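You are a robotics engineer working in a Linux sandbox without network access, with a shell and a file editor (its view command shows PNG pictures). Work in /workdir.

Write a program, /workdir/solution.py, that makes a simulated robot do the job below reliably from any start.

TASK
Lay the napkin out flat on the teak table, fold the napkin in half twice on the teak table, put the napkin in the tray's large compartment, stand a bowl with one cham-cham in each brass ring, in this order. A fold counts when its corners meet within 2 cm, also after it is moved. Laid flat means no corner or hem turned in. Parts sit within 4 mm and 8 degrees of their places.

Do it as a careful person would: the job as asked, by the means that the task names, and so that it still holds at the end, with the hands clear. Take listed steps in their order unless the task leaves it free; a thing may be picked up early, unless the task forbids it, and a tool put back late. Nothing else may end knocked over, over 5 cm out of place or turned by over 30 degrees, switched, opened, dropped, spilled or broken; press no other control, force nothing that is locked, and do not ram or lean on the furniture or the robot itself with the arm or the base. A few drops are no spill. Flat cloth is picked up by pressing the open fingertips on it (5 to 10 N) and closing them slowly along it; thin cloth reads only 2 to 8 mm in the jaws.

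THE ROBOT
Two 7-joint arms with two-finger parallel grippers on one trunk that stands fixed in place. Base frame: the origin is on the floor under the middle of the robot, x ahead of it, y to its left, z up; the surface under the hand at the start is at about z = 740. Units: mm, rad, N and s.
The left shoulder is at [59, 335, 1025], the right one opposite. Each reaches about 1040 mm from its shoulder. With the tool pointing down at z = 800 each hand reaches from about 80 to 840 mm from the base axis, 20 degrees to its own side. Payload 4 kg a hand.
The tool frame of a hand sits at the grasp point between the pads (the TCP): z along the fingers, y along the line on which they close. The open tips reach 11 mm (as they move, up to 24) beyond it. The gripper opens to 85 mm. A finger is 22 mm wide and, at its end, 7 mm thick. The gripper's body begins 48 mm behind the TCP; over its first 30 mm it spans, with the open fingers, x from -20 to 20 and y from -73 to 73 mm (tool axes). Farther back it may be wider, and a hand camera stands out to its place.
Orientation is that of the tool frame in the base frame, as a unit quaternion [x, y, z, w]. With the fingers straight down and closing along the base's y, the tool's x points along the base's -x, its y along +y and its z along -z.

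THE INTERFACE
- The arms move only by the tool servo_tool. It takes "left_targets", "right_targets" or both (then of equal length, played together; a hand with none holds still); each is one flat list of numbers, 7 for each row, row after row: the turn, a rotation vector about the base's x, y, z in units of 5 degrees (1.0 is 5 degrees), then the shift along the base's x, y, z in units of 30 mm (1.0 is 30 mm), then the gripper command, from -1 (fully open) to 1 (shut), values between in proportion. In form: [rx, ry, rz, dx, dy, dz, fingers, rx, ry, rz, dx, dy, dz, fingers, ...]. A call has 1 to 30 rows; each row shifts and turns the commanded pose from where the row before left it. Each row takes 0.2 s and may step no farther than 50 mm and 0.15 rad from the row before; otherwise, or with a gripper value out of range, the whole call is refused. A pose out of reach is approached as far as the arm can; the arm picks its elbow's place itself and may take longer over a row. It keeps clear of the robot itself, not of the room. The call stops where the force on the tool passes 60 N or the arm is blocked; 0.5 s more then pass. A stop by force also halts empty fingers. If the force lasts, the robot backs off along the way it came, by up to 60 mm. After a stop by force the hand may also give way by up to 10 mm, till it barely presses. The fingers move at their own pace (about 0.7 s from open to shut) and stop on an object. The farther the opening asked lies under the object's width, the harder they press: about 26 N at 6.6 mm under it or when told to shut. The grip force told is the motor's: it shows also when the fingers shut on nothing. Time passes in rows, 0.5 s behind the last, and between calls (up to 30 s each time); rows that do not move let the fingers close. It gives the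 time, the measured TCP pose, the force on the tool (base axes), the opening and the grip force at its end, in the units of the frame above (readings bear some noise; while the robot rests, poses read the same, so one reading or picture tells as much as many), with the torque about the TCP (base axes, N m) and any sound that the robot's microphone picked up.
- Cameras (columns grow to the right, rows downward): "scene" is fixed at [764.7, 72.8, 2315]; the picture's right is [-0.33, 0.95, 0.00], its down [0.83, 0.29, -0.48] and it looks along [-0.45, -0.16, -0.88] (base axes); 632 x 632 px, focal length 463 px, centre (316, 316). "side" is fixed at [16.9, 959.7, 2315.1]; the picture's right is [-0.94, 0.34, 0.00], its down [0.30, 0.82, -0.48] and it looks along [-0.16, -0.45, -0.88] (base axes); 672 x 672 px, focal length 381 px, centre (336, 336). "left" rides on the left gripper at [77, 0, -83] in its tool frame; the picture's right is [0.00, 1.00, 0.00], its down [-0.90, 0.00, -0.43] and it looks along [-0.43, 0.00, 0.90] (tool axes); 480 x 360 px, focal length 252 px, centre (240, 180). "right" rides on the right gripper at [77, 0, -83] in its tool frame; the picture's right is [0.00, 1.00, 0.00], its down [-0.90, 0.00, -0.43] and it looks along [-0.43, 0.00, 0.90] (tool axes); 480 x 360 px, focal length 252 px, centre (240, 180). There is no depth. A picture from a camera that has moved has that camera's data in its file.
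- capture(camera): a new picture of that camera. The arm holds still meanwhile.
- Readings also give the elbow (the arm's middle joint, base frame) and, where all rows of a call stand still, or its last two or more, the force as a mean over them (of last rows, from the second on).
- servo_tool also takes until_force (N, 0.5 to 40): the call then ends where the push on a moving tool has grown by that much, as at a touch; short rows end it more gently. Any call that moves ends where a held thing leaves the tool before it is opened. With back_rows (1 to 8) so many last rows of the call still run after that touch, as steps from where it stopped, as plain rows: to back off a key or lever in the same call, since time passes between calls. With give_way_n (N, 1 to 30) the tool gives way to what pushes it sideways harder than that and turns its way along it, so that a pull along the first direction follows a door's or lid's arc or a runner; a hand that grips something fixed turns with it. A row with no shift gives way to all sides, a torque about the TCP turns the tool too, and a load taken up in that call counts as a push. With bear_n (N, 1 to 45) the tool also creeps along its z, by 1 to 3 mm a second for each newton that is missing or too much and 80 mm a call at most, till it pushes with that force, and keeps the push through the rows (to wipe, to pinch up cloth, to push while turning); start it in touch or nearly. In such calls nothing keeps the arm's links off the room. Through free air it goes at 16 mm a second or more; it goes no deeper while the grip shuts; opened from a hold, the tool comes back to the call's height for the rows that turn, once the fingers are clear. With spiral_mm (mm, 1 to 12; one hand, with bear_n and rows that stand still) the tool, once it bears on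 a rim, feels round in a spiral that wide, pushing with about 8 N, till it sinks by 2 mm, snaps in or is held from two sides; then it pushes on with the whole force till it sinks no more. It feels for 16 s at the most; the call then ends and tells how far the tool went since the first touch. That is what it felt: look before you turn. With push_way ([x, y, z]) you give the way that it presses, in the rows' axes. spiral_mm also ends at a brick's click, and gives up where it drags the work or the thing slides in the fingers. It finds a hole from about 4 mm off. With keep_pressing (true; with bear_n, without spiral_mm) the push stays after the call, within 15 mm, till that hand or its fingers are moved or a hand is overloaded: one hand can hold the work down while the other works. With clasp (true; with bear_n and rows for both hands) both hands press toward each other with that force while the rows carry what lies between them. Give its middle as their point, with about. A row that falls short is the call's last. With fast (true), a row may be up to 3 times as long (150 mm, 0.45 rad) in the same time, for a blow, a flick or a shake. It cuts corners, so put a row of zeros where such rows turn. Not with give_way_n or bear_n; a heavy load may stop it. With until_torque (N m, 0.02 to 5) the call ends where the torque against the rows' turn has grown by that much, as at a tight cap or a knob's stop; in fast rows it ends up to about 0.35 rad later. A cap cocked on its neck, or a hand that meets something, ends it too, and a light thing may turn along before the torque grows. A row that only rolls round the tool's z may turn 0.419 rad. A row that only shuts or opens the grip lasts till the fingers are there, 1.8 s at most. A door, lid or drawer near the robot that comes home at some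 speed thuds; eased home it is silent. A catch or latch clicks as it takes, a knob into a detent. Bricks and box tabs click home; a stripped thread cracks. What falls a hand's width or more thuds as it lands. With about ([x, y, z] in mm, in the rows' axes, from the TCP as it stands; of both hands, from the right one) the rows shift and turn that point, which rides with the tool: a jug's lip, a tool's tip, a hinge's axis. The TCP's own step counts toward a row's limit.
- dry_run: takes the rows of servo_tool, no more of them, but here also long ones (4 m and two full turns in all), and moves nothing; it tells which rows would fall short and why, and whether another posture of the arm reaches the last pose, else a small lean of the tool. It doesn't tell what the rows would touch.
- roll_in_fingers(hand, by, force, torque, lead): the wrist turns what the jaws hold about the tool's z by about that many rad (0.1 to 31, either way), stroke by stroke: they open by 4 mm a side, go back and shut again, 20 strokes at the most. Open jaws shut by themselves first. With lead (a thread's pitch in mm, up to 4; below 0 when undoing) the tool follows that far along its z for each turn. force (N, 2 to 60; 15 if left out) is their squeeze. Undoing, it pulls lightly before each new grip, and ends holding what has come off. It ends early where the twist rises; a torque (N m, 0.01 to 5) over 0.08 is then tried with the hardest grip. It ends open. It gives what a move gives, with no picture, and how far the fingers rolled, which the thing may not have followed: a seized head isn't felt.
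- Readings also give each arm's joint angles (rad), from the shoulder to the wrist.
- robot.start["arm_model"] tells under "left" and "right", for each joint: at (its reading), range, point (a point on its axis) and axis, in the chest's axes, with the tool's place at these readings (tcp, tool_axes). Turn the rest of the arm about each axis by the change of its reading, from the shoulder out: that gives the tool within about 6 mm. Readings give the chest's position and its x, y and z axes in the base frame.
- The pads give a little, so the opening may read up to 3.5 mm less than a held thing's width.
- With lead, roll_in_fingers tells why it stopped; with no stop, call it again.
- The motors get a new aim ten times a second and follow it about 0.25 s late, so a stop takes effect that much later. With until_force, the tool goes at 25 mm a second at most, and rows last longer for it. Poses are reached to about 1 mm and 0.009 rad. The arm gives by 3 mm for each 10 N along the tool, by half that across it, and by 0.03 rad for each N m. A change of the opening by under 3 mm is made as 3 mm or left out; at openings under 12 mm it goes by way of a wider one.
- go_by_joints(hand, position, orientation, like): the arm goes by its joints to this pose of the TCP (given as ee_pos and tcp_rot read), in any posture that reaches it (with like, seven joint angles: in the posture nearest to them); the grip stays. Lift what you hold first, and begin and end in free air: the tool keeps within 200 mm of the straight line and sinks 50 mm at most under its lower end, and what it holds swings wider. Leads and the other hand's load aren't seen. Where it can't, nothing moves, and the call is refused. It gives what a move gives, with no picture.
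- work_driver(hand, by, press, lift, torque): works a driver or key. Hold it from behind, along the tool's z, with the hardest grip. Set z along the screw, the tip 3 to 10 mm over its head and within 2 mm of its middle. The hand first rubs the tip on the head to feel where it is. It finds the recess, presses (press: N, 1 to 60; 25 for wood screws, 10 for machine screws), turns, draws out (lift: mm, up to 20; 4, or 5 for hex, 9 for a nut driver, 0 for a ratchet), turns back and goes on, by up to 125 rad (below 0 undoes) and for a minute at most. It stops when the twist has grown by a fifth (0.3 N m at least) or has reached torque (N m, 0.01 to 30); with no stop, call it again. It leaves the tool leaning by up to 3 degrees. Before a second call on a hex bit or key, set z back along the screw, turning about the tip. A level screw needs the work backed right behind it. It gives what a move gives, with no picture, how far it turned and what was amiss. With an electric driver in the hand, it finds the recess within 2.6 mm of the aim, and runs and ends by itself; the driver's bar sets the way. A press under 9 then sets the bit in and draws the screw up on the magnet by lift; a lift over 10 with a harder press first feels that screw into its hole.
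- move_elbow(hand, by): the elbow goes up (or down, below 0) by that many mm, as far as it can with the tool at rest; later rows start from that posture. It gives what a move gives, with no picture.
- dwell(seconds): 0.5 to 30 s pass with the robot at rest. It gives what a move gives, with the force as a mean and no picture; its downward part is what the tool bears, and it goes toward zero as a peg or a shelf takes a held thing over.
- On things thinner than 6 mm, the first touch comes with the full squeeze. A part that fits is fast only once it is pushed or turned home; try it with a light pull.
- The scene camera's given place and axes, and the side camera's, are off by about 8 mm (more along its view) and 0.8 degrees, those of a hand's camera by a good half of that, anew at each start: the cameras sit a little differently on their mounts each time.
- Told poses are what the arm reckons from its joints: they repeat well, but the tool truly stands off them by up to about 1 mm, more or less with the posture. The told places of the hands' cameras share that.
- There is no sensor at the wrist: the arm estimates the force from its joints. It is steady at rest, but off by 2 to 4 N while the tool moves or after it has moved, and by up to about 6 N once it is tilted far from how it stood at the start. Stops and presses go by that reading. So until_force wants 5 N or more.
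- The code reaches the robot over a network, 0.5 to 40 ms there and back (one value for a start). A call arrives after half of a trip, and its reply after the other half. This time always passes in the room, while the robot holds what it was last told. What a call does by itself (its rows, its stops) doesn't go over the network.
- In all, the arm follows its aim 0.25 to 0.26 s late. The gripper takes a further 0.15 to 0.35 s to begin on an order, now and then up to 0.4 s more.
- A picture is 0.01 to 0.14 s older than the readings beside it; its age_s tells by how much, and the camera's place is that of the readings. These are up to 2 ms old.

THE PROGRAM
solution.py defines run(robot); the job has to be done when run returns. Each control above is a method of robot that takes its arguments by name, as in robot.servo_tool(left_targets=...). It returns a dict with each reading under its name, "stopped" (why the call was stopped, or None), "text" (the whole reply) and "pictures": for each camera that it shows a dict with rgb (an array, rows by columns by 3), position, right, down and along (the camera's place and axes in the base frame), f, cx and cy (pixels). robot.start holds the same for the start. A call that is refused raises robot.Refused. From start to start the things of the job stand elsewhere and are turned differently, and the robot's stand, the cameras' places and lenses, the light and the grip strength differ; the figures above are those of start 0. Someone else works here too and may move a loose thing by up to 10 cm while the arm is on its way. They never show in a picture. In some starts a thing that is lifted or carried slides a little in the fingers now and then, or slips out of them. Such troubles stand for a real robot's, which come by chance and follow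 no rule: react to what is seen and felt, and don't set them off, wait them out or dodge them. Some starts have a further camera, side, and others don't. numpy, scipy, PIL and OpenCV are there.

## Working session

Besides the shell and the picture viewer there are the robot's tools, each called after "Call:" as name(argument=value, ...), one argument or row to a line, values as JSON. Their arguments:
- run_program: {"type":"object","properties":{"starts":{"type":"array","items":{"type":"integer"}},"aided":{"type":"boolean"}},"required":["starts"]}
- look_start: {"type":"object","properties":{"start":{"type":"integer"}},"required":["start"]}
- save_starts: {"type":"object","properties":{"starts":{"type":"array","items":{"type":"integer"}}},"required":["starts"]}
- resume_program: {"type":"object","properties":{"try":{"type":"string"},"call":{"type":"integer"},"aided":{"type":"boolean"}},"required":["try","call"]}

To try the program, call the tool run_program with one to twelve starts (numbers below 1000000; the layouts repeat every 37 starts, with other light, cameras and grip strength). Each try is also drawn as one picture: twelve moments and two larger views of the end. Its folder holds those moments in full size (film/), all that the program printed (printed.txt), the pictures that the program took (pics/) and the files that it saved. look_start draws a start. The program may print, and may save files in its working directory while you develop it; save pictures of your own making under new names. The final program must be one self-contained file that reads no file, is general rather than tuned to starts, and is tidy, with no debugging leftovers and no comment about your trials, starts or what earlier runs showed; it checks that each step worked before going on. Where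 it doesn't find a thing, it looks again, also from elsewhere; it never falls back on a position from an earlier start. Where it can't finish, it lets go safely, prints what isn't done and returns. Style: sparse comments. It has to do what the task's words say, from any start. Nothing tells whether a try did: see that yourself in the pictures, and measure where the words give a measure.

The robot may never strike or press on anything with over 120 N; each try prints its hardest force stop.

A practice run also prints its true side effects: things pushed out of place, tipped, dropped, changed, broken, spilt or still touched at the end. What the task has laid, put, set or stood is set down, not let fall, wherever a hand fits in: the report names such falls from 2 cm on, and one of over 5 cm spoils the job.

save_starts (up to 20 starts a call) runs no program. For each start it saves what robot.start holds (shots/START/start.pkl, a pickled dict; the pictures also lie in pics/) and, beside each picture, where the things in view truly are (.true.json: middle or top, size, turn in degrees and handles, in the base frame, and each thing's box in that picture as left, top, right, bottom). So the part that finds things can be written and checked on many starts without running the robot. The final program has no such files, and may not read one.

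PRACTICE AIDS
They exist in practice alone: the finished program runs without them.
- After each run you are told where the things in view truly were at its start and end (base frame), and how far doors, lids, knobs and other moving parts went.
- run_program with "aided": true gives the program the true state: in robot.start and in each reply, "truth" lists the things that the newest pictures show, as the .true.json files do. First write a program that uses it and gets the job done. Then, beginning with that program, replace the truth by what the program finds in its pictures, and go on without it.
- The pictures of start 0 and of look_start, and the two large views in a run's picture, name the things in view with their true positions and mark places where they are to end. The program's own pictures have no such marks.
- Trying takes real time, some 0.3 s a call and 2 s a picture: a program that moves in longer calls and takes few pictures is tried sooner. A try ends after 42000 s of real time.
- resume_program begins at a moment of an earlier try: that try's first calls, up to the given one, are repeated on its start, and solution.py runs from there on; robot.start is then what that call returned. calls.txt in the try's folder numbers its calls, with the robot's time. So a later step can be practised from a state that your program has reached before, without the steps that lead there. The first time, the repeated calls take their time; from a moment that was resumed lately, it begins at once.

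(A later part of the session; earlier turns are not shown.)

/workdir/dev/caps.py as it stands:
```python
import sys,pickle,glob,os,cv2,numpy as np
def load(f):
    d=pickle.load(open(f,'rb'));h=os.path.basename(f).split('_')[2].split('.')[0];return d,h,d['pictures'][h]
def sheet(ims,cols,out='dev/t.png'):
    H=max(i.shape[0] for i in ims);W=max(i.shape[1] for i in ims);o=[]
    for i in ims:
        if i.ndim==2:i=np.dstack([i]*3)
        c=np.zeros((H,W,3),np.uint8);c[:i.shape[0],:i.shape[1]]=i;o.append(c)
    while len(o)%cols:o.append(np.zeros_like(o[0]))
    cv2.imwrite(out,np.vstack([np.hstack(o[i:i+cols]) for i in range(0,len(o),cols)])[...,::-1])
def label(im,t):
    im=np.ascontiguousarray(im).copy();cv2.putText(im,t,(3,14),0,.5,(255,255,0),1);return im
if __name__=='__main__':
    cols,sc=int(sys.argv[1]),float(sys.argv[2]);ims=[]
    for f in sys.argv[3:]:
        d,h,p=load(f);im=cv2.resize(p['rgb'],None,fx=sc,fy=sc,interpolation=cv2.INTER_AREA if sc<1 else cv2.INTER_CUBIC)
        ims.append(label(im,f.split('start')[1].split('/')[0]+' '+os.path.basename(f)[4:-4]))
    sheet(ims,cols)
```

```bash
cd /workdir; cat dev/e8.py; echo ------; cat dev/e9.py; echo -----; cat dev/e10.py; echo ----; cat dev/t1.py dev/t2.py; cat dev/tile.py
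```

```text
def over(g, x=520, y=-60):
    g.path([dict(left=([450, 300, 1000], tool(90), 85), right=([x, y - 25, 1000], tool(-90, -25), 85))])
    g.look('right')
def frame(g):
    c = g.corners()[:, :2]
    o = np.argsort(c[:, 0]); near, far = c[o[:2]], c[o[2:]]
    near = near[np.argsort(near[:, 1])]; far = far[np.argsort(far[:, 1])]
    b = unit(near[1] - near[0]); a = np.array([b[1], -b[0]])
    return near, far, a, b
def both(g): g.look('left'); g.look('right')
def stretch(g, two, hw):
    for k in range(8):
        rep = g.go(**two(hw))
        if rep['right_ft_force'][1] - rep['left_ft_force'][1] > 4: break
        hw += 3
    return hw - 1
def relay(g, W=46):
    near, far, a, b = frame(g)
    S = {'right': (near[0] + (W / 2 + 10) * a + 17 * b, tool(ang(a) - 90)), 'left': (near[1] + (W / 2 + 10) * a - 17 * b, tool(ang(a) + 90))}
    g.path([{h: ([*p, 830], R, W) for h, (p, R) in S.items()}])
    g.pinch(S, W, 3); both(g)
    hw = np.linalg.norm(S['left'][0] - S['right'][0]) / 2
    def two(x, z, w=0, **k): return dict(left=(*easy('left', [x, -65 + hw, 741.4 + z], 90, w), w), right=(*easy('right', [x, -65 - hw, 741.4 + z], -90, w), w), **k)
    g.path([two(470, 100, step=35), two(640, 290, step=40), two(700, 285, step=30), dict(n=2)]); both(g)
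    g.path([two(690, 255, n=2), two(590, 170, step=30), two(470, 55, step=30), two(425, 14, step=25), two(420, 0, step=8)]); both(g)
    g.path([two(420 - w / 2, -1, w) for w in (7, 14, 21, 28, 35, 42)] + [dict(n=2), two(399, 90, 42, step=30)]); both(g)
def fold1(g, W=46):
    near, far, a, b = frame(g)
    m = (near + far) / 2
    S = {'right': (m[0] + 17 * b, tool(ang(a) - 90)), 'left': (m[1] - 17 * b, tool(ang(a) + 90))}
    g.path([{h: ([*p, 830], R, W) for h, (p, R) in S.items()}])
    g.pinch(S, W, 3); both(g)
    hw = np.linalg.norm(S['left'][0] - S['right'][0]) / 2; x = m[:, 0].mean()
    def two(x, z, w=0, lean=0, **k):
        return dict({h: (np.array([x, -65 + s * hw, 741.4 + z]) - tipoff(w) * tool(90 * s, lean, 0).apply([0, 0, 1]), tool(90 * s, lean, 0), w) for h, s in zip(H, (1, -1))}, **k)
    g.path([two(x, 150, step=25), dict(n=2)]); both(g)
    g.path([two(x - 5, 125, n=2), two(x - 60, 75, 0, 15, step=25), two(x - 120, 25, 0, 35, step=25), two(x - 145, 12, 0, 45, step=15)]); both(g)
    g.path([two(x - 145, 14, 16, 45, n=2), dict(n=2), two(x - 185, 50, 16, 45, step=20), two(x - 185, 120, 16, 20, step=30)]); both(g)
def main(robot):
    g = Rig(robot)
    relay(g); over(g)
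    if g.truth('napkin')[0]['lies_open'] > .9:
        fold1(g); over(g, 470)
------
def over(g, x=520, y=-60):
    g.path([dict(left=([450, 300, 1000], tool(90), 85), right=([x, y - 25, 1000], tool(-90, -25), 85))])
    g.look('right')
def frame(g):
    c = g.corners()[:, :2]
    o = np.argsort(c[:, 0]); near, far = c[o[:2]], c[o[2:]]
    near = near[np.argsort(near[:, 1])]; far = far[np.argsort(far[:, 1])]
    b = unit(near[1] - near[0]); a = np.array([b[1], -b[0]])
    return near, far, a, b
def both(g): g.look('left'); g.look('right')
def stretch(g, two, hw):
    for k in range(8):
        rep = g.go(**two(hw))
        if rep['right_ft_force'][1] - rep['left_ft_force'][1] > 4: break
        hw += 3
    return hw - 1

def main(robot):
    g = Rig(robot)
    hw = 137; x = 526
    def two(x, z, w=0, **k): return dict(left=(*easy('left', [x, -65 + hw, 741.4 + z], 90, w), w), right=(*easy('right', [x, -65 - hw, 741.4 + z], -90, w), w), **k)
    g.path([two(x + 40, 150, step=20), two(x + 35, 125, n=2), two(x - 20, 75, step=25), two(x - 80, 25, step=25), two(x - 110, 13, step=15)]); both(g)
    x -= 110
    g.path([two(x - 12, 13, 24, n=2), dict(n=2), two(x - 45, 12, 24, step=12), two(x - 45, 90, 24, step=30)]); both(g)
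    over(g, 470)
    c = g.corners()[:, :2]; o = np.argsort(c[:, 1]); r, l = c[o[:2]].mean(0), c[o[2:]].mean(0)
    b = unit(l - r); a = np.array([b[1], -b[0]]); m = (l + r) / 2 - 75 * a
    R = tool(ang(a)); W = 55
    g.go(right=([*m, 830], R, W))
    g.pinch({'right': (m, R)}, W, 3, z0=742.4); g.look('right')
    one = lambda d, z, w=0, **k: dict(right=([*(m + d * b), 742 + z + tipoff(w)], R, w), **k)
    g.path([one(0, 155, step=25), dict(n=2)]); g.look('right')
    g.go(left=(*easy('left', [m[0], 170, 860], 90), 85)); g.look('left')
    g.path([one(40, 155, step=20), one(35, 125, n=2), one(-20, 75, step=25), one(-80, 25, step=25), one(-110, 15, step=15)]); g.look('right')
    g.path([one(-122, 15, 24, n=2), dict(n=2), one(-150, 15, 24, step=12), one(-150, 90, 24, step=30)])
    over(g, 470)
-----
RUN = int(os.path.basename(os.getcwd()).split('_')[0])
def over(g, x=520, y=-60):
    g.path([dict(left=([450, 300, 1000], tool(90), 85), right=([x, y - 25, 1000], tool(-90, -25), 85))])
    g.look('right')
def main(robot):
    g = Rig(robot); v = (RUN - 13) % 3
    g.look('right')
    c = g.corners()[:, :2]; o = np.argsort(c[:, 1]); r, l = c[o[:2]].mean(0), c[o[2:]].mean(0)
    b = unit(l - r); a = np.array([b[1], -b[0]]); m = (l + r) / 2 - 75 * a
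    R = tool(ang(a)); W = [55, 80, 70][v]
    one = lambda d, z, w=0, **k: dict(right=([*(m + d * b), 742 + z + tipoff(w)], R, w), **k)
    g.go(right=([*m, 830], R, W), left=(*easy('left', [m[0], 190, 860], 90), 85))
    g.path([one(0, 20, W), one(0, 3, W, step=10), one(0, -2.6, W), dict(n=1)])
    if v < 2:
        g.path([one(0, -2.6, w) for w in np.linspace(W, 20, int((W - 20) // 6.5) + 1)[1:]])
        g.path([one(0, -2.6, 13), one(0, -1, 0)])
        g.path([one(0, 1, 0)])
    else:
        g.path([dict(right=(None, None, 0), n=12)], bear_n=7)
    g.path([dict(right=(), n=3)])
    g.look('right')
    g.path([one(0, 20, step=8), dict(n=2)]); g.look('left')
    g.path([one(0, 80, step=15)]); g.look('left')
    g.path([one(0, 155, step=20), dict(n=2)]); g.look('right'); g.look('left')
    if g.last['right_grip_width'] < .5: return
    g.path([one(40, 155, step=20), one(35, 125, n=2), one(-20, 75, step=25), one(-80, 25, step=25), one(-110, 15, step=15)]); g.look('right')
    g.path([one(-122, 15, 24, n=2), dict(n=2), one(-150, 15, 24, step=12), one(-150, 90, 24, step=30)])
    over(g, 470, -120)
----
exec(open('/workdir/dev/vt.py').read())
ims=[]
for s in (1,2,3,7,9,11,13,21,22,23,25,33):
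    best=None
    for f in sorted(glob.glob(f'runs/016_start{s}/cap_*nap*')):
        sh,T=shot(f)
        if 'napkin' not in T: continue
        c=np.array(T['napkin'][0]['centre']);v=unit(c-sh.centre);sc=-v[2]+v@unit(sh.axes[2]-.25*sh.axes[1])
        if best is None or sc>best[0]:best=(sc,sh,T,c)
    _,sh,T,c=best
    plan=Plan([sh],741,c,170,1.);al=np.ones_like(plan.seen)
    for t in T.get('sweets plate',[]): al&=~plan.within(t['centre'][:2],76)
    t0=time.time();cl=Cloth(plan,al)
    ims.append(label(cv2.resize(draw(cl,T),(400,400)),f'{s} {cl.whole}'))
sheet(ims,4)
exec(open('/workdir/dev/vt.py').read())
ims=[]
for f in sorted(glob.glob('runs/011_start148/cap*right*')):
    sh,T=shot(f)
    if sh.centre[2]>1000 and 'napkin' in T and T['napkin'][0]['lies_open']>.9:
        sh.sample0=sh.sample
        sh.sample=lambda p,sh=sh:(sh.sample0(p)[0],np.ones(p.shape[:2],bool))
        q=np.array(T['napkin'][0]['own_corners']);plan=Plan([sh],741,q.mean(0),190,1.);cl=Cloth(plan,plan.seen)
        print(f,q,cl.quadrangle(),[(k.place,round(k.square,2),round(k.pattern,2)) for k in cl.corners])
        D=np.array(plan.peaks(cl.pink,.5*cl.pink.max(),30));print(D[np.lexsort((D[:,1],D[:,0]//30))].reshape(-1,2).astype(int).tolist(),cl.pink.max())
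        ims+=[draw(cl,T),np.clip(cl.pink*400,0,255).astype('u1')]
sheet(ims,2)
for s in (1,2,3,7,9,11,13,21,22,23,25,33):
    fs=sorted(glob.glob(f'runs/016_start{s}/cap*'))
    S=[shot(f) for f in fs if any(t in f for t in('ov','nap2','tray','plate'))and 'overbowl' not in f]
    d=pickle.load(open(f'shots/{s}/start.pkl','rb'));st=[Shot(d['pictures'][h],offs(s)[h]) for h in HANDS]
    T={}
    for _,t in S: T.update(t)
    tr=np.array(T['teal tray'][0]['centre'][:2]);c=tr+[100,308]
    plan=Plan([x[0] for x in S]+st,740,(600,c[1]),(520,640),3.);tb=find_table(plan)
    p2=Plan([x[0] for x in S]+st,TRAY_RIM,tr,220,1.5);ty=find_tray(p2)
    print(s,(tb-c).ravel(),(ty-tr).ravel(),end=' ')
    for f in fs:
        sh,t=shot(f)
        if 'rings' in f or 'tray' in f: print('R',[r-tr for r in find_rings(Plan([sh],RING_TOP,tr-[100,0],(70,120),.5))],end=' ')
    print()
import sys,cv2,numpy as np,os
out=sys.argv[1];cols=int(sys.argv[2]);sc=float(sys.argv[3]);ims=[]
for f in sys.argv[4:]:
    im=cv2.imread(f);im=cv2.resize(im,(int(480*sc),int(360*sc)),interpolation=cv2.INTER_CUBIC if sc>1 else cv2.INTER_AREA) if im.shape[1]==480 else cv2.resize(im,(int(im.shape[1]*360*sc/im.shape[0]),int(360*sc)),interpolation=cv2.INTER_AREA)
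    c=np.zeros((int(360*sc),int(480*sc),3),np.uint8);c[:,:min(im.shape[1],c.shape[1])]=im[:,:c.shape[1]]
    cv2.putText(c,os.path.basename(f)[:-4],(3,14),0,.5,(0,255,255),1);ims.append(c)
while len(ims)%cols: ims.append(np.zeros_like(ims[0]))
cv2.imwrite(out,np.vstack([np.hstack(ims[i:i+cols]) for i in range(0,len(ims),cols)]))
```

View /workdir/start0/pics/000_scene.png

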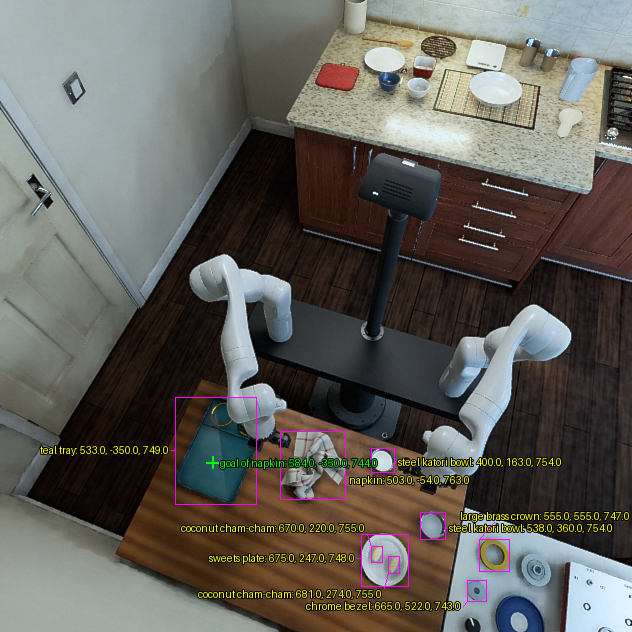

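```bash
cd /workdir; cat shots/0/pics/*scene.true.json | head -c 3000; ls shots/0 shots/0/pics; ls runs/016_start1 runs/015_start148
```

```text
{"time_s": 0.0, "things": [{"name": "napkin", "centre": [503.0, -54.0, 763.0], "corners": [[439.0, 39.0, 753.0], [397.0, -136.0, 741.0], [580.0, -128.0, 741.0], [517.0, 51.0, 741.0]], "top_z": 812.0, "own_corners": [[580.0, -128.0, 741.0], [569.0, -22.0, 741.0], [517.0, 51.0, 741.0], [397.0, -136.0, 741.0]], "lies_open": 0.28, "box": [280, 431, 345, 499]}, {"name": "teak table", "top": [633.0, -42.0, 740.0], "size": [955.0, 580.0], "yaw": 90.0}, {"name": "tray's large compartment", "top": [584.0, -350.0, 744.0], "size": [202.0, 200.0], "yaw": 90.0}, {"name": "steel katori bowl", "centre": [538.0, 360.0, 754.0], "size": [76.0, 74.0, 28.0], "yaw": -87.0, "tilt": 0, "foot_top_z": [740.0, 768.0], "box": [420, 512, 445, 539]}, {"name": "coconut cham-cham", "centre": [681.0, 274.0, 755.0], "size": [46.0, 24.0, 20.0], "yaw": 168.0, "tilt": 0, "foot_top_z": [745.0, 765.0], "box": [388, 556, 399, 573]}, {"name": "steel katori bowl", "centre": [400.0, 163.0, 754.0], "size": [76.0, 74.0, 28.0], "yaw": -167.0, "tilt": 0, "foot_top_z": [740.0, 768.0], "box": [371, 448, 394, 472]}, {"name": "coconut cham-cham", "centre": [670.0, 220.0, 755.0], "size": [46.0, 24.0, 20.0], "yaw": 168.0, "tilt": 0, "foot_top_z": [745.0, 765.0], "box": [371, 546, 382, 562]}, {"name": "teal tray", "centre": [533.0, -350.0, 749.0], "size": [210.0, 310.0, 18.0], "yaw": -90.0, "tilt": 0, "foot_top_z": [740.0, 758.0], "box": [175, 397, 256, 504]}, {"name": "sweets plate", "centre": [675.0, 247.0, 748.0], "size": [140.0, 140.0, 16.0], "yaw": 78.0, "tilt": 0, "foot_top_z": [740.0, 756.0], "box": [361, 534, 408, 586]}, {"name": "large brass crown", "centre": [555.0, 555.0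, 747.0], "size": [84.0, 84.0, 15.0], "yaw": -90.0, "tilt": 0, "foot_top_z": [740.0, 755.0], "box": [479, 539, 509, 571]}, {"name": "chrome bezel", "centre": [665.0, 522.0, 743.0], "size": [52.0, 52.0, 7.0], "yaw": -90.0, "tilt": 0, "foot_top_z": [740.0, 747.0], "box": [467, 580, 486, 601]}]}shots/0:
pics
start.pkl

shots/0/pics:
000_left.json
000_left.png
000_left.true.json
000_right.json
000_right.png
000_right.true.json
000_scene.json
000_scene.png
000_scene.true.json
000_side.json
000_side.png
000_side.true.json
runs/015_start148:
calls.txt
cap_000_right.pkl
cap_001_right.pkl
cap_002_left.pkl
cap_003_left.pkl
cap_004_right.pkl
cap_005_left.pkl
cap_006_right.pkl
cap_007_right.pkl
film
film.png
log.txt
pics
printed.txt
solution.py

runs/016_start1:
calls.txt
cap_000_left_ov1.pkl
cap_001_right_ov1.pkl
cap_002_left_ov2.pkl
cap_003_right_ov2.pkl
cap_004_right_nap0.pkl
cap_005_right_nap1.pkl
cap_006_right_nap2.pkl
cap_007_right_tray.pkl
cap_008_right_rings.pkl
cap_009_left_nap0.pkl
cap_010_left_nap1.pkl
cap_011_left_nap2.pkl
cap_012_left_plate.pkl
cap_013_left_sweet.pkl
cap_014_left_held.pkl
cap_015_left_bowl.pkl
cap_016_left_sweet.pkl
cap_017_left_held.pkl
cap_018_left_bowl.pkl
film
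film.png
log.txt
pics
printed.txt
solution.py
```

```bash
cd /workdir; python3 dev/t1.py; cat dev/base1.py | sed -n 1,200p
```

```text
import time, pickle, os
import numpy as np, cv2
from scipy.spatial.transform import Rotation as Rot
START = int(os.getcwd().split('start')[-1].split('_')[0]) if 'start' in os.getcwd() else 0
LOG = open('log.txt', 'w', buffering=1)
def log(*a): print(*a, file=LOG)
def unit(v): v = np.array(v, float); return v / np.linalg.norm(v)
def ang(u): return np.degrees(np.arctan2(u[1], u[0]))
DOWN = Rot.from_quat([0, 1, 0, 0])
def tool(yaw=0.0, lean=0.0, toward=None):
    r = Rot.from_euler('z', yaw, degrees=True) * DOWN
    if lean:
        a = np.radians(yaw if toward is None else toward)
        r = Rot.from_rotvec(np.radians(lean) * np.array([np.sin(a), -np.cos(a), 0])) * r
    return r
def tipoff(w): return 24.3 - 57 * (1 - np.sqrt(1 - ((w / 2 - 6.3) / 57) ** 2))
H = ('left', 'right')
class Rig:
    def __init__(s, robot):
        s.r = robot; s.last = dict(robot.start)
        s.w = {h: 0. if s.last[h + '_grip_width'] < 12 else min(85, s.last[h + '_grip_width']) for h in H}
        s.p = {h: s.pos(h) for h in H}; s.R = {h: s.rot(h) for h in H}
        s.n = 0
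    def pos(s, h): return np.array(s.last[h + '_ee_pos'], float)
    def rot(s, h): return Rot.from_quat(s.last[h + '_tcp_rot'])
    def path(s, legs, step=48., turn=.145, **kw):
        """legs: dicts with left/right = (tcp, rot, width), optional n, step"""
        hs = [h for h in H if any(h in l for l in legs)]
        rows = {h: [] for h in hs}
        cur = {h: (s.p[h], s.R[h], s.w[h]) for h in hs}
        for l in legs:
            n = l.get('n', 1); to = {}
            for h in hs:
                g = tuple(l.get(h, ())) + (None,) * 3
                to[h] = (cur[h][0] if g[0] is None else np.array(g[0], float), cur[h][1] if g[1] is None else g[1], cur[h][2] if g[2] is None else g[2])
                n = max(n, int(np.ceil(max(np.linalg.norm(to[h][0] - cur[h][0]) / l.get('step', step), (to[h][1] * cur[h][1].inv()).magnitude() / turn))))
            for h in hs:
                d = to[h][0] - cur[h][0]; w = (to[h][1] * cur[h][1].inv()).as_rotvec()
                rows[h] += [[*(np.degrees(w) / 5 / n), *(d / 30 / n), 1 - 2 * (cur[h][2] + (to[h][2] - cur[h][2]) * (i + 1) / n) / 85] for i in range(n)]
            cur = to
        N = len(rows[hs[0]])
        for i in range(0, N, 30):
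            t = time.time()
            rep = s.r.servo_tool(**{h + '_targets': [float(x) for x in np.ravel(v[i:i + 30])] for h, v in rows.items()}, **kw)
            s.last.update(rep)
            log('go', N, f'{time.time()-t:.0f}s', rep['time'], rep['stopped'], {h: (rep[h + '_ee_pos'], rep[h + '_ft_force'], rep[h + '_grip_width'], rep[h + '_grip_force']) for h in hs})
            odd = [l for l in rep['text'].split('\n') if not any(k in l for k in ('_ee_pos', '_tcp_rot', 'ft_force', '_torque', '_grip_', 'joint angles', '_elbow', 'chest', 'time:', 'joints allow', 'mean force'))]
            if odd: log('   !', odd)
            if rep['stopped']: break
        for h in hs:
            s.p[h], s.R[h], s.w[h] = cur[h]
            if not rep['stopped'] and np.linalg.norm(s.p[h] - s.pos(h)) > 12: raise RuntimeError('short')
            if rep['stopped'] or 'bear_n' in kw: s.p[h], s.R[h] = s.pos(h), s.rot(h)
        return rep
    def go(s, kw={}, **leg): return s.path([leg], **kw)
    def look(s, cam, tag=''):
        rep = s.r.capture(camera=cam); s.last.update(rep); p = rep['pictures'][cam]
        pickle.dump(rep, open(f'cap_{s.n:03d}_{cam}{tag}.pkl', 'wb')); s.n += 1
        log('look', cam, [(np.array(t['own_corners']).astype(int).tolist(), t['lies_open']) for t in rep.get('truth', []) if t['name'] == 'napkin'])
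        return p
    def truth(s, name): return [t for t in s.last['truth'] if t['name'] == name]
    def corners(s): return np.array(s.truth('napkin')[0]['own_corners'])
    def pinch(s, spots, W=46., press=2., z0=741.4, hover=25):
        """spots: hand -> (xy, rot)"""
        at = lambda w, dz: {h: (np.array([*p[:2], z0 + dz]) - tipoff(w) * R.apply([0, 0, 1]), R, w) for h, (p, R) in spots.items()}
        legs = [at(W, hover), dict(at(W, 3), step=15), at(W, -press), dict(n=1)]
        legs += [at(w, -press) for w in np.linspace(W, 0, int(W // 6.5) + 1)[1:]] + [dict(n=2)]
        return s.path(legs)
SH = {'left': np.array([59., 335, 1025]), 'right': np.array([59., -335, 1025])}
def easy(h, tip, yaw, w=0., least=0):
    tip = np.array(tip, float); az = ang(tip - SH[h])
    for lean in range(least, 62, 2):
        R = tool(yaw, lean, az); z = R.apply([0, 0, 1])
        v = tip - (309.5 + tipoff(w)) * z - SH[h]; d = np.linalg.norm(v)
        if d < 712:
            fore = np.degrees(np.arcsin(v[2] / d) - np.arccos(np.clip((d * d + 314.4 ** 2 - 420.8 ** 2) / (2 * d * 314.4), -1, 1)))
            if 90 - lean + fore < 105: break
    return tip - tipoff(w) * z, R
def run(robot):
    try: main(robot)
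    except Exception:
        import traceback; log(traceback.format_exc()); print('EXC')
```

View /workdir/dev/t.png

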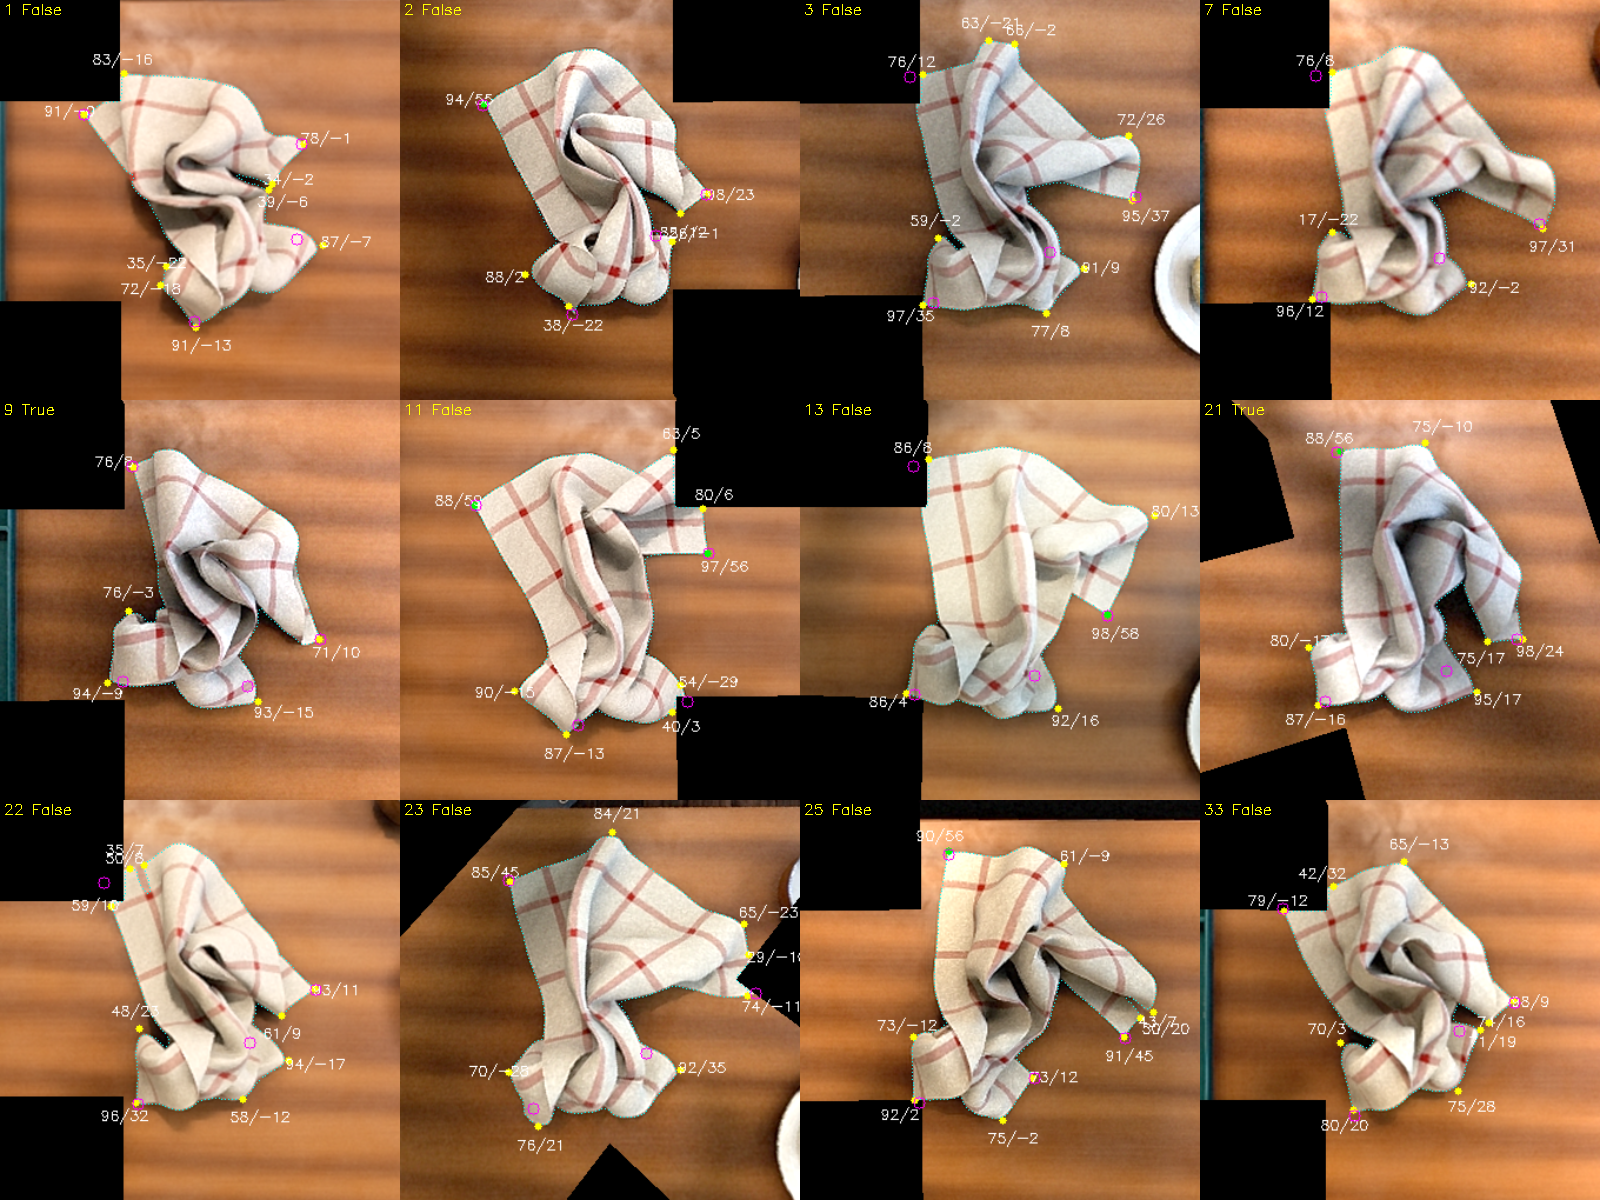

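```bash
cd /workdir; python3 - <<'E'
import pickle,json,numpy as np
d=pickle.load(open('shots/0/start.pkl','rb'))
print([k for k in d])
for j in d['arm_model']['left']['joints'] if 'joints' in d['arm_model']['left'] else d['arm_model']['left'].items(): print(j)
for s in range(37):
    T={}
    for c in ('scene','left','right'):
        for t in json.load(open(f'shots/{s}/pics/000_{c}.true.json'))['things']:
            T.setdefault(t['name'],{})[str(t.get('centre',t.get('top')))]=t
    d=pickle.load(open(f'shots/{s}/start.pkl','rb'))
    c=np.array(list(T['teak table'].values())[0]['top'][:2])
    r=lambda n:[tuple((np.array(t['centre'][:2])-c).astype(int).tolist()) for t in T.get(n,{}).values()]
    print(s,c.astype(int),'nap',r('napkin'),'pl',r('sweets plate'),'b',r('steel katori bowl'),'L',np.array(d['left_ee_pos']).astype(int),'R',np.array(d['right_ee_pos']).astype(int),round(d['left_joint angles'][6],1),round(d['right_joint angles'][6],1))
E
```

```text
['stopped', 'text', 'time', 'left_ee_pos', 'left_tcp_rot', 'left_ft_force', 'left_torque', 'left_grip_width', 'left_grip_force', 'left_joint angles', 'left_elbow', 'right_ee_pos', 'right_tcp_rot', 'right_ft_force', 'right_torque', 'right_grip_width', 'right_grip_force', 'right_joint angles', 'right_elbow', 'chest position', 'chest axes', 'pictures', 'arm_model']
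('at', [-0.2707, 0.33755, -0.60772, 1.49418, 0.19443, 1.37008, 2.792])
('range', [[-3.05433, 3.05433], [-2.19911, 2.19911], [-3.05433, 3.05433], [0.03491, 2.53073], [-3.05433, 3.05433], [-2.04204, 2.04204], [-3.05433, 3.05433]])
('point', [[60.0, 330.0, -128.4], [58.6, 335.2, 0.0], [124.0, 359.9, 198.5], [189.2, 372.6, 398.2], [379.3, 296.8, 358.0], [476.8, 261.1, 336.9], [476.8, 260.9, 169.5]])
('axis', [[0.0, 0.0, -1.0], [-0.2673, 0.9636, 0.0], [0.3192, 0.0885, 0.9436], [0.2997, 0.9351, -0.1891], [0.9209, -0.3353, -0.1988], [0.3422, 0.9396, 0.0003], [0.0006, 0.0001, -1.0]])
('slides', [False, False, False, False, False, False, False])
('tcp', [476.9, 260.9, 27.4])
('tool_axes', [[-1.0, -0.0003, -0.0006], [-0.0003, 1.0, 0.0001], [0.0006, 0.0001, -1.0]])
0 [633 -42] nap [(-130, -12)] pl [(42, 289)] b [(-95, 402), (-233, 205)] L [ 476  261 1052] R [ 515 -171 1035] 2.8 2.5
1 [683   8] nap [(-125, -36)] pl [(34, 260)] b [(-208, 386), (-183, 263)] L [565 299 989] R [ 530 -117  993] 2.6 2.5
2 [ 583 -142] nap [(-50, 22)] pl [(19, 253)] b [(-185, 382), (-175, 209)] L [ 522  148 1008] R [ 502 -375 1002] 2.5 -2.4
3 [483   8] nap [(-88, 82)] pl [(-25, 279)] b [(-215, 439), (-204, 316)] L [ 440  318 1069] R [ 442 -124 1048] 2.5 2.4
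4 [583 -42] nap [(-36, 29)] pl [(28, 215)] b [(-176, 406), (-217, 229)] L [ 430  160 1066] R [ 439 -134 1088] 2.6 2.5Traceback (most recent call last):
  File "<stdin>", line 11, in <module>
KeyError: 'teak table'
```

```bash
cd /workdir; grep -h '!' runs/016_start*/log.txt | cut -c1-420 | sort | uniq | head -12; grep -h '!' runs/0{07,09,10,11,12}_start*/log.txt | cut -c1-300 | sort | uniq | head -20
```

```text
   ! ["left hand out of reach, approached as far as the arm can: row 1 (row 1: the arm would meet the robot's body; short by 15.0 mm and 0.0 rad)"]
   ! ["left hand out of reach, approached as far as the arm can: row 1 (row 1: the arm would meet the robot's body; short by 26.0 mm and 0.087 rad)"]
   ! ["left hand out of reach, approached as far as the arm can: row 1 (row 1: the arm would meet the robot's body; short by 37.0 mm and 0.052 rad)"]
   ! ["left hand out of reach, approached as far as the arm can: row 1 (row 1: the arm would meet the robot's body; short by 42.0 mm and 0.052 rad)"]
   ! ["left hand out of reach, approached as far as the arm can: row 1 (row 1: the arm would meet the robot's body; short by 43.0 mm and 0.017 rad)"]
   ! ["left hand out of reach, approached as far as the arm can: row 2 (row 2: the arm would meet the robot's body; short by 25.0 mm and 0.105 rad)"]
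   ! ["left hand out of reach, approached as far as the arm can: row 4 (row 4: the arm would meet the robot's body; short by 10.0 mm and 0.035 rad)"]
   ! ['left hand out of reach, approached as far as the arm can: row 1 (row 1: joint 1, 3, 7 at its end (1 is at the shoulder); short by 11.0 mm and 0.017 rad)']
   ! ['left hand out of reach, approached as far as the arm can: row 1 (row 1: joint 1, 7 at its end (1 is at the shoulder); short by 22.0 mm and 0.017 rad)']
   ! ['left hand out of reach, approached as far as the arm can: row 1 (row 1: joint 1, 7 at its end (1 is at the shoulder); short by 6.0 mm and 0.052 rad)']
   ! ['left hand out of reach, approached as far as the arm can: row 1 (row 1: joint 1, 7 at its end (1 is at the shoulder); short by 7.0 mm and 0.07 rad)']
   ! ['left hand out of reach, approached as far as the arm can: row 1 (row 1: joint 4, 6 at its end (1 is at the shoulder); short by 13.0 mm and 0.035 rad)']
   ! ['left hand out of reach, approached as far as the arm can: row 4 (row 4: joint 4, 6 at its end (1 is at the shoulder); short by 18.0 mm and 0.0 rad)']
   ! ['left hand out of reach, approached as far as the arm can: row 4 (row 4: joint 4, 6 at its end (1 is at the shoulder); short by 19.0 mm and 0.0 rad)']
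   ! ['left hand out of reach, approached as far as the arm can: row 4 (row 4: joint 4, 6 at its end (1 is at the shoulder); short by 20.0 mm and 0.0 rad)']
   ! ['left hand out of reach, approached as far as the arm can: row 4 (row 4: joint 4, 6 at its end (1 is at the shoulder); short by 28.0 mm and 0.0 rad)']
   ! ['right hand out of reach, approached as far as the arm can: row 9 (row 9: joint 4 at its end (1 is at the shoulder); short by 7.0 mm and 0.035 rad)']
   ! ['stopped in row 13 (left hand): the held thing left the tool; the commanded pose is now the measured one']
   ! ['stopped in row 14 (left hand): the held thing left the tool; the commanded pose is now the measured one']
   ! ['stopped in row 6 (right hand): the held thing left the tool; the commanded pose is now the measured one']
```

```bash
cd /workdir; python3 - <<'E'
import pickle,json,numpy as np
for s in range(37):
    T={}
    for c in ('scene','left','right'):
        for t in json.load(open(f'shots/{s}/pics/000_{c}.true.json'))['things']:
            T.setdefault(t['name'],{})[str(t.get('centre',t.get('top')))]=t
    d=pickle.load(open(f'shots/{s}/start.pkl','rb'))
    c=np.array(list(T['teal tray'].values())[0]['centre'][:2])+[100,308]
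    r=lambda n:' '.join('%d,%d'%tuple(np.array(t['centre'][:2])-c) for t in T.get(n,{}).values())
    print(s,'%d,%d'%tuple(c),'| n',r('napkin'),'| p',r('sweets plate'),'| b',r('steel katori bowl'),'| L %d,%d R %d,%d'%(*d['left_ee_pos'][:2],*d['right_ee_pos'][:2]))
E
grep -n -B3 -A1 'held thing' runs/0{07,09,10,11,12}_start*/log.txt | cut -c1-260
```

```text
0 633,-42 | n -130,-12 | p 42,289 | b -95,402 -233,205 | L 476,261 R 515,-171
1 683,8 | n -125,-36 | p 34,260 | b -208,386 -183,263 | L 565,299 R 530,-117
2 583,-142 | n -50,22 | p 19,253 | b -185,382 -175,209 | L 522,148 R 502,-375
3 483,8 | n -88,82 | p -25,279 | b -215,439 -204,316 | L 440,318 R 442,-124
4 583,-42 | n -36,29 | p 28,215 | b -176,406 -217,229 | L 430,160 R 439,-134
5 633,-42 | n -49,1 | p 53,259 | b -233,399 -107,219 | L 478,257 R 430,-162
6 633,-142 | n -54,2 | p -18,296 | b -195,359 -227,222 | L 443,118 R 476,-261
7 483,8 | n -106,-37 | p -67,257 | b -228,414 -241,162 | L 442,315 R 522,-149
8 583,-92 | n -90,73 | p -67,239 | b -227,391 -91,419 | L 505,199 R 484,-245
9 483,58 | n -94,-48 | p 60,292 | b -107,414 -185,292 | L 539,421 R 454,-71
10 533,-42 | n -128,22 | p -57,287 | b -236,371 -210,253 | L 430,162 R 504,-202
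11 683,-92 | n -55,-21 | p 56,273 | b -166,436 -201,236 | L 490,234 R 492,-229
12 583,-92 | n -103,-22 | p 17,183 | b -258,405 -160,202 | L 518,163 R 488,-239
13 683,308 | n -59,6 | p  | b -196,368 -206,250 | L 422,448 R 376,8
14 633,-42 | n -62,-29 | p 67,228 | b -133,397 -226,256 | L 500,213 R 487,-240
15 583,-42 | n -109,-34 | p 21,176 | b -140,413 -211,250 | L 416,195 R 479,-255
16 683,8 | n -71,-34 | p -23,187 | b -181,343 -173,209 | L 503,204 R 507,-191
17 683,8 | n -101,-15 | p 10,218 | b -270,365 -226,202 | L 497,219 R 448,-99
18 633,-92 | n -118,34 | p 34,199 | b -111,346 -237,219 | L 507,195 R 489,-236
19 633,-92 | n -74,-17 | p -69,300 | b -217,395 -212,238 | L 523,147 R 464,-282
20 483,-92 | n -49,0 | p 51,187 | b -133,312 -152,206 | L 511,184 R 477,-259
21 533,-242 | n -123,14 | p 2,327 | b -198,385 -169,235 | L 457,47 R 483,-398
22 733,-142 | n -47,38 | p -49,285 | b -218,409 -229,222 | L 447,107 R 450,-304
23 683,208 | n -134,72 | p -14,286 | b -200,391 -225,256 | L 482,577 R 376,-12
24 533,58 | n -92,-30 | p -70,298 | b -213,398 -227,221 | L 485,397 R 534,-93
25 483,-42 | n -146,-4 | p 63,269 | b -165,415 -168,297 | L 515,291 R 511,-181
26 483,8 | n -120,-7 | p 74,232 | b -149,385 -149,252 | L 466,278 R 517,-165
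27 533,-242 | n -67,5 | p 34,253 | b -143,374 -141,241 | L 542,-39 R 448,-439
28 683,8 | n -80,-49 | p 56,248 | b -107,319 -224,363 | L 489,236 R 521,-150
29 683,8 | n -95,-32 | p -24,313 | b -224,363 -231,183 | L 477,259 R 446,-110
30 683,-92 | n -125,-10 | p 4,198 | b -129,397 -205,194 | L 512,181 R 473,-266
31 633,-42 | n -135,-10 | p -14,310 | b -203,306 -188,191 | L 488,239 R 419,-188
32 583,-42 | n -82,-39 | p 32,302 | b -203,444 -191,265 | L 494,225 R 514,-174
33 483,58 | n -88,-46 | p -66,256 | b -205,416 -233,251 | L 549,549 R 449,-94
34 533,8 | n -137,-38 | p 5,204 | b -180,342 -238,175 | L 477,260 R 525,-136
35 683,8 | n -97,-11 | p 14,300 | b -135,421 -194,188 | L 536,324 R 510,-185
36 533,58 | n -51,11 | p 27,244 | b -184,367 -162,237 | L 484,365 R 374,-36
runs/009_start37/log.txt-3-go 7 22s 9.7 None {'left': ([490.1, 46.5, 830.6], [0.0, -0.7, -0.8], 46.1, 0.0), 'right': ([424.5, -144.3, 775.5], [-0.3, -0.1, 0.4], 2.2, 31.6)}
runs/009_start37/log.txt-4-look left [([[582, -124, 741], [570, -23, 741], [506, 57, 751], [412, -159, 741]], 0.31)]
runs/009_start37/log.txt-5-go 14 58s 14.7 None {'left': ([479.1, 31.1, 766.5], [-0.7, -1.5, 6.7], 0.7, 31.4)}
runs/009_start37/log.txt:6:go 15 35s 17.8 stopped in row 13 (left hand): the held thing left the tool; the commanded pose is now the measured one {'left': ([523.9, 51.4, 1021.5], [0.3, -1.5, -0.2], 0.0, 25.6), 'right': ([524.3, -184.2, 1020.5], [0.3, -0.2, -0.
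runs/009_start37/log.txt:7:   ! ['stopped in row 13 (left hand): the held thing left the tool; the commanded pose is now the measured one']
runs/009_start37/log.txt-8-go 3 10s 18.9 None {'left': ([559.7, 58.1, 1079.3], [1.2, 0.2, 0.4], 0.0, 25.8), 'right': ([559.3, -188.4, 1078.9], [-0.9, -0.1, -1.0], 2.2, 31.9)}
--
runs/009_start74/log.txt-3-go 7 24s 9.8 None {'left': ([489.3, 46.8, 829.6], [0.9, -0.1, -0.8], 46.4, 0.0), 'right': ([424.5, -145.3, 775.2], [-0.6, 1.5, -1.1], 2.0, 34.6)}
runs/009_start74/log.txt-4-look left [([[582, -124, 741], [570, -23, 741], [507, 56, 751], [411, -159, 741]], 0.3)]
runs/009_start74/log.txt-5-go 14 60s 15.0 None {'left': ([479.2, 30.9, 765.1], [-1.2, -1.2, 3.8], 0.8, 34.4)}
runs/009_start74/log.txt:6:go 15 37s 18.2 stopped in row 14 (left hand): the held thing left the tool; the commanded pose is now the measured one {'left': ([538.4, 50.8, 1045.1], [1.0, -0.8, -0.7], 0.0, 27.9), 'right': ([539.5, -183.4, 1044.9], [-0.1, 0.4, -1.
runs/009_start74/log.txt:7:   ! ['stopped in row 14 (left hand): the held thing left the tool; the commanded pose is now the measured one']
runs/009_start74/log.txt-8-go 2 10s 19.3 None {'left': ([560.0, 58.6, 1079.8], [0.0, 1.6, 0.0], 0.0, 28.5), 'right': ([560.1, -187.7, 1079.8], [-1.1, 1.5, -1.6], 2.0, 35.0)}
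--
runs/012_start148/log.txt-9-go 12 6s 78.2 None {'right': ([474.3, -65.4, 830.4], [-0.5, -1.5, 0.3], 55.1, 0.2)}
runs/012_start148/log.txt-10-go 15 105s 87.8 None {'right': ([475.6, -64.1, 767.5], [0.8, -0.4, 6.8], 7.8, 10.3)}
runs/012_start148/log.txt-11-look right [([[543, -203, 741], [547, 76, 741], [554, 74, 749], [555, -201, 741]], 0.43)]
runs/012_start148/log.txt:12:go 9 20s 89.3 stopped in row 6 (right hand): the held thing left the tool; the commanded pose is now the measured one {'right': ([474.3, -65.6, 877.2], [-0.1, -1.5, 0.6], 0.0, 30.5)}
runs/012_start148/log.txt:13:   ! ['stopped in row 6 (right hand): the held thing left the tool; the commanded pose is now the measured one']
runs/012_start148/log.txt-14-look right [([[540, -188, 741], [546, 56, 741], [552, 52, 749], [553, -186, 741]], 0.4)]
```

```bash
cd /workdir; ls runs/016_start9 runs/016_start23 | grep cap | tr '\n' ' '; python3 dev/caps.py 4 0.8 $(ls runs/016_start9/cap* | sed -n '1,4p;9p;13,16p;20,26p')
```

```text
cap_000_left_ov1.pkl cap_001_right_ov1.pkl cap_002_left_ov2.pkl cap_003_right_ov2.pkl cap_004_right_nap0.pkl cap_005_right_nap1.pkl cap_006_right_nap2.pkl cap_007_right_tray.pkl cap_008_right_rings.pkl cap_009_left_nap0.pkl cap_010_left_nap1.pkl cap_011_left_nap2.pkl cap_012_left_plate.pkl cap_013_left_sweet.pkl cap_014_left_held.pkl cap_015_left_bowl.pkl cap_016_left_sweet.pkl cap_017_left_held.pkl cap_018_left_bowl.pkl cap_019_left_overbowl.pkl cap_020_left_carry.pkl cap_021_left_set.pkl cap_022_left_overbowl.pkl cap_023_left_carry.pkl cap_024_left_set.pkl cap_000_left_ov1.pkl cap_001_right_ov1.pkl cap_002_left_ov2.pkl cap_003_right_ov2.pkl cap_004_right_nap0.pkl cap_005_right_nap1.pkl cap_006_right_nap2.pkl cap_007_right_tray.pkl cap_008_right_rings.pkl cap_009_left_nap0.pkl cap_010_left_nap1.pkl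 cap_011_left_nap2.pkl cap_012_left_plate.pkl cap_013_left_sweet.pkl cap_014_left_held.pkl cap_015_left_bowl.pkl cap_016_left_sweet.pkl cap_017_left_held.pkl cap_018_left_bowl.pkl cap_019_left_overbowl.pkl cap_020_left_carry.pkl cap_021_left_set.pkl cap_022_left_overbowl.pkl cap_023_left_carry.pkl cap_024_left_set.pkl 
```

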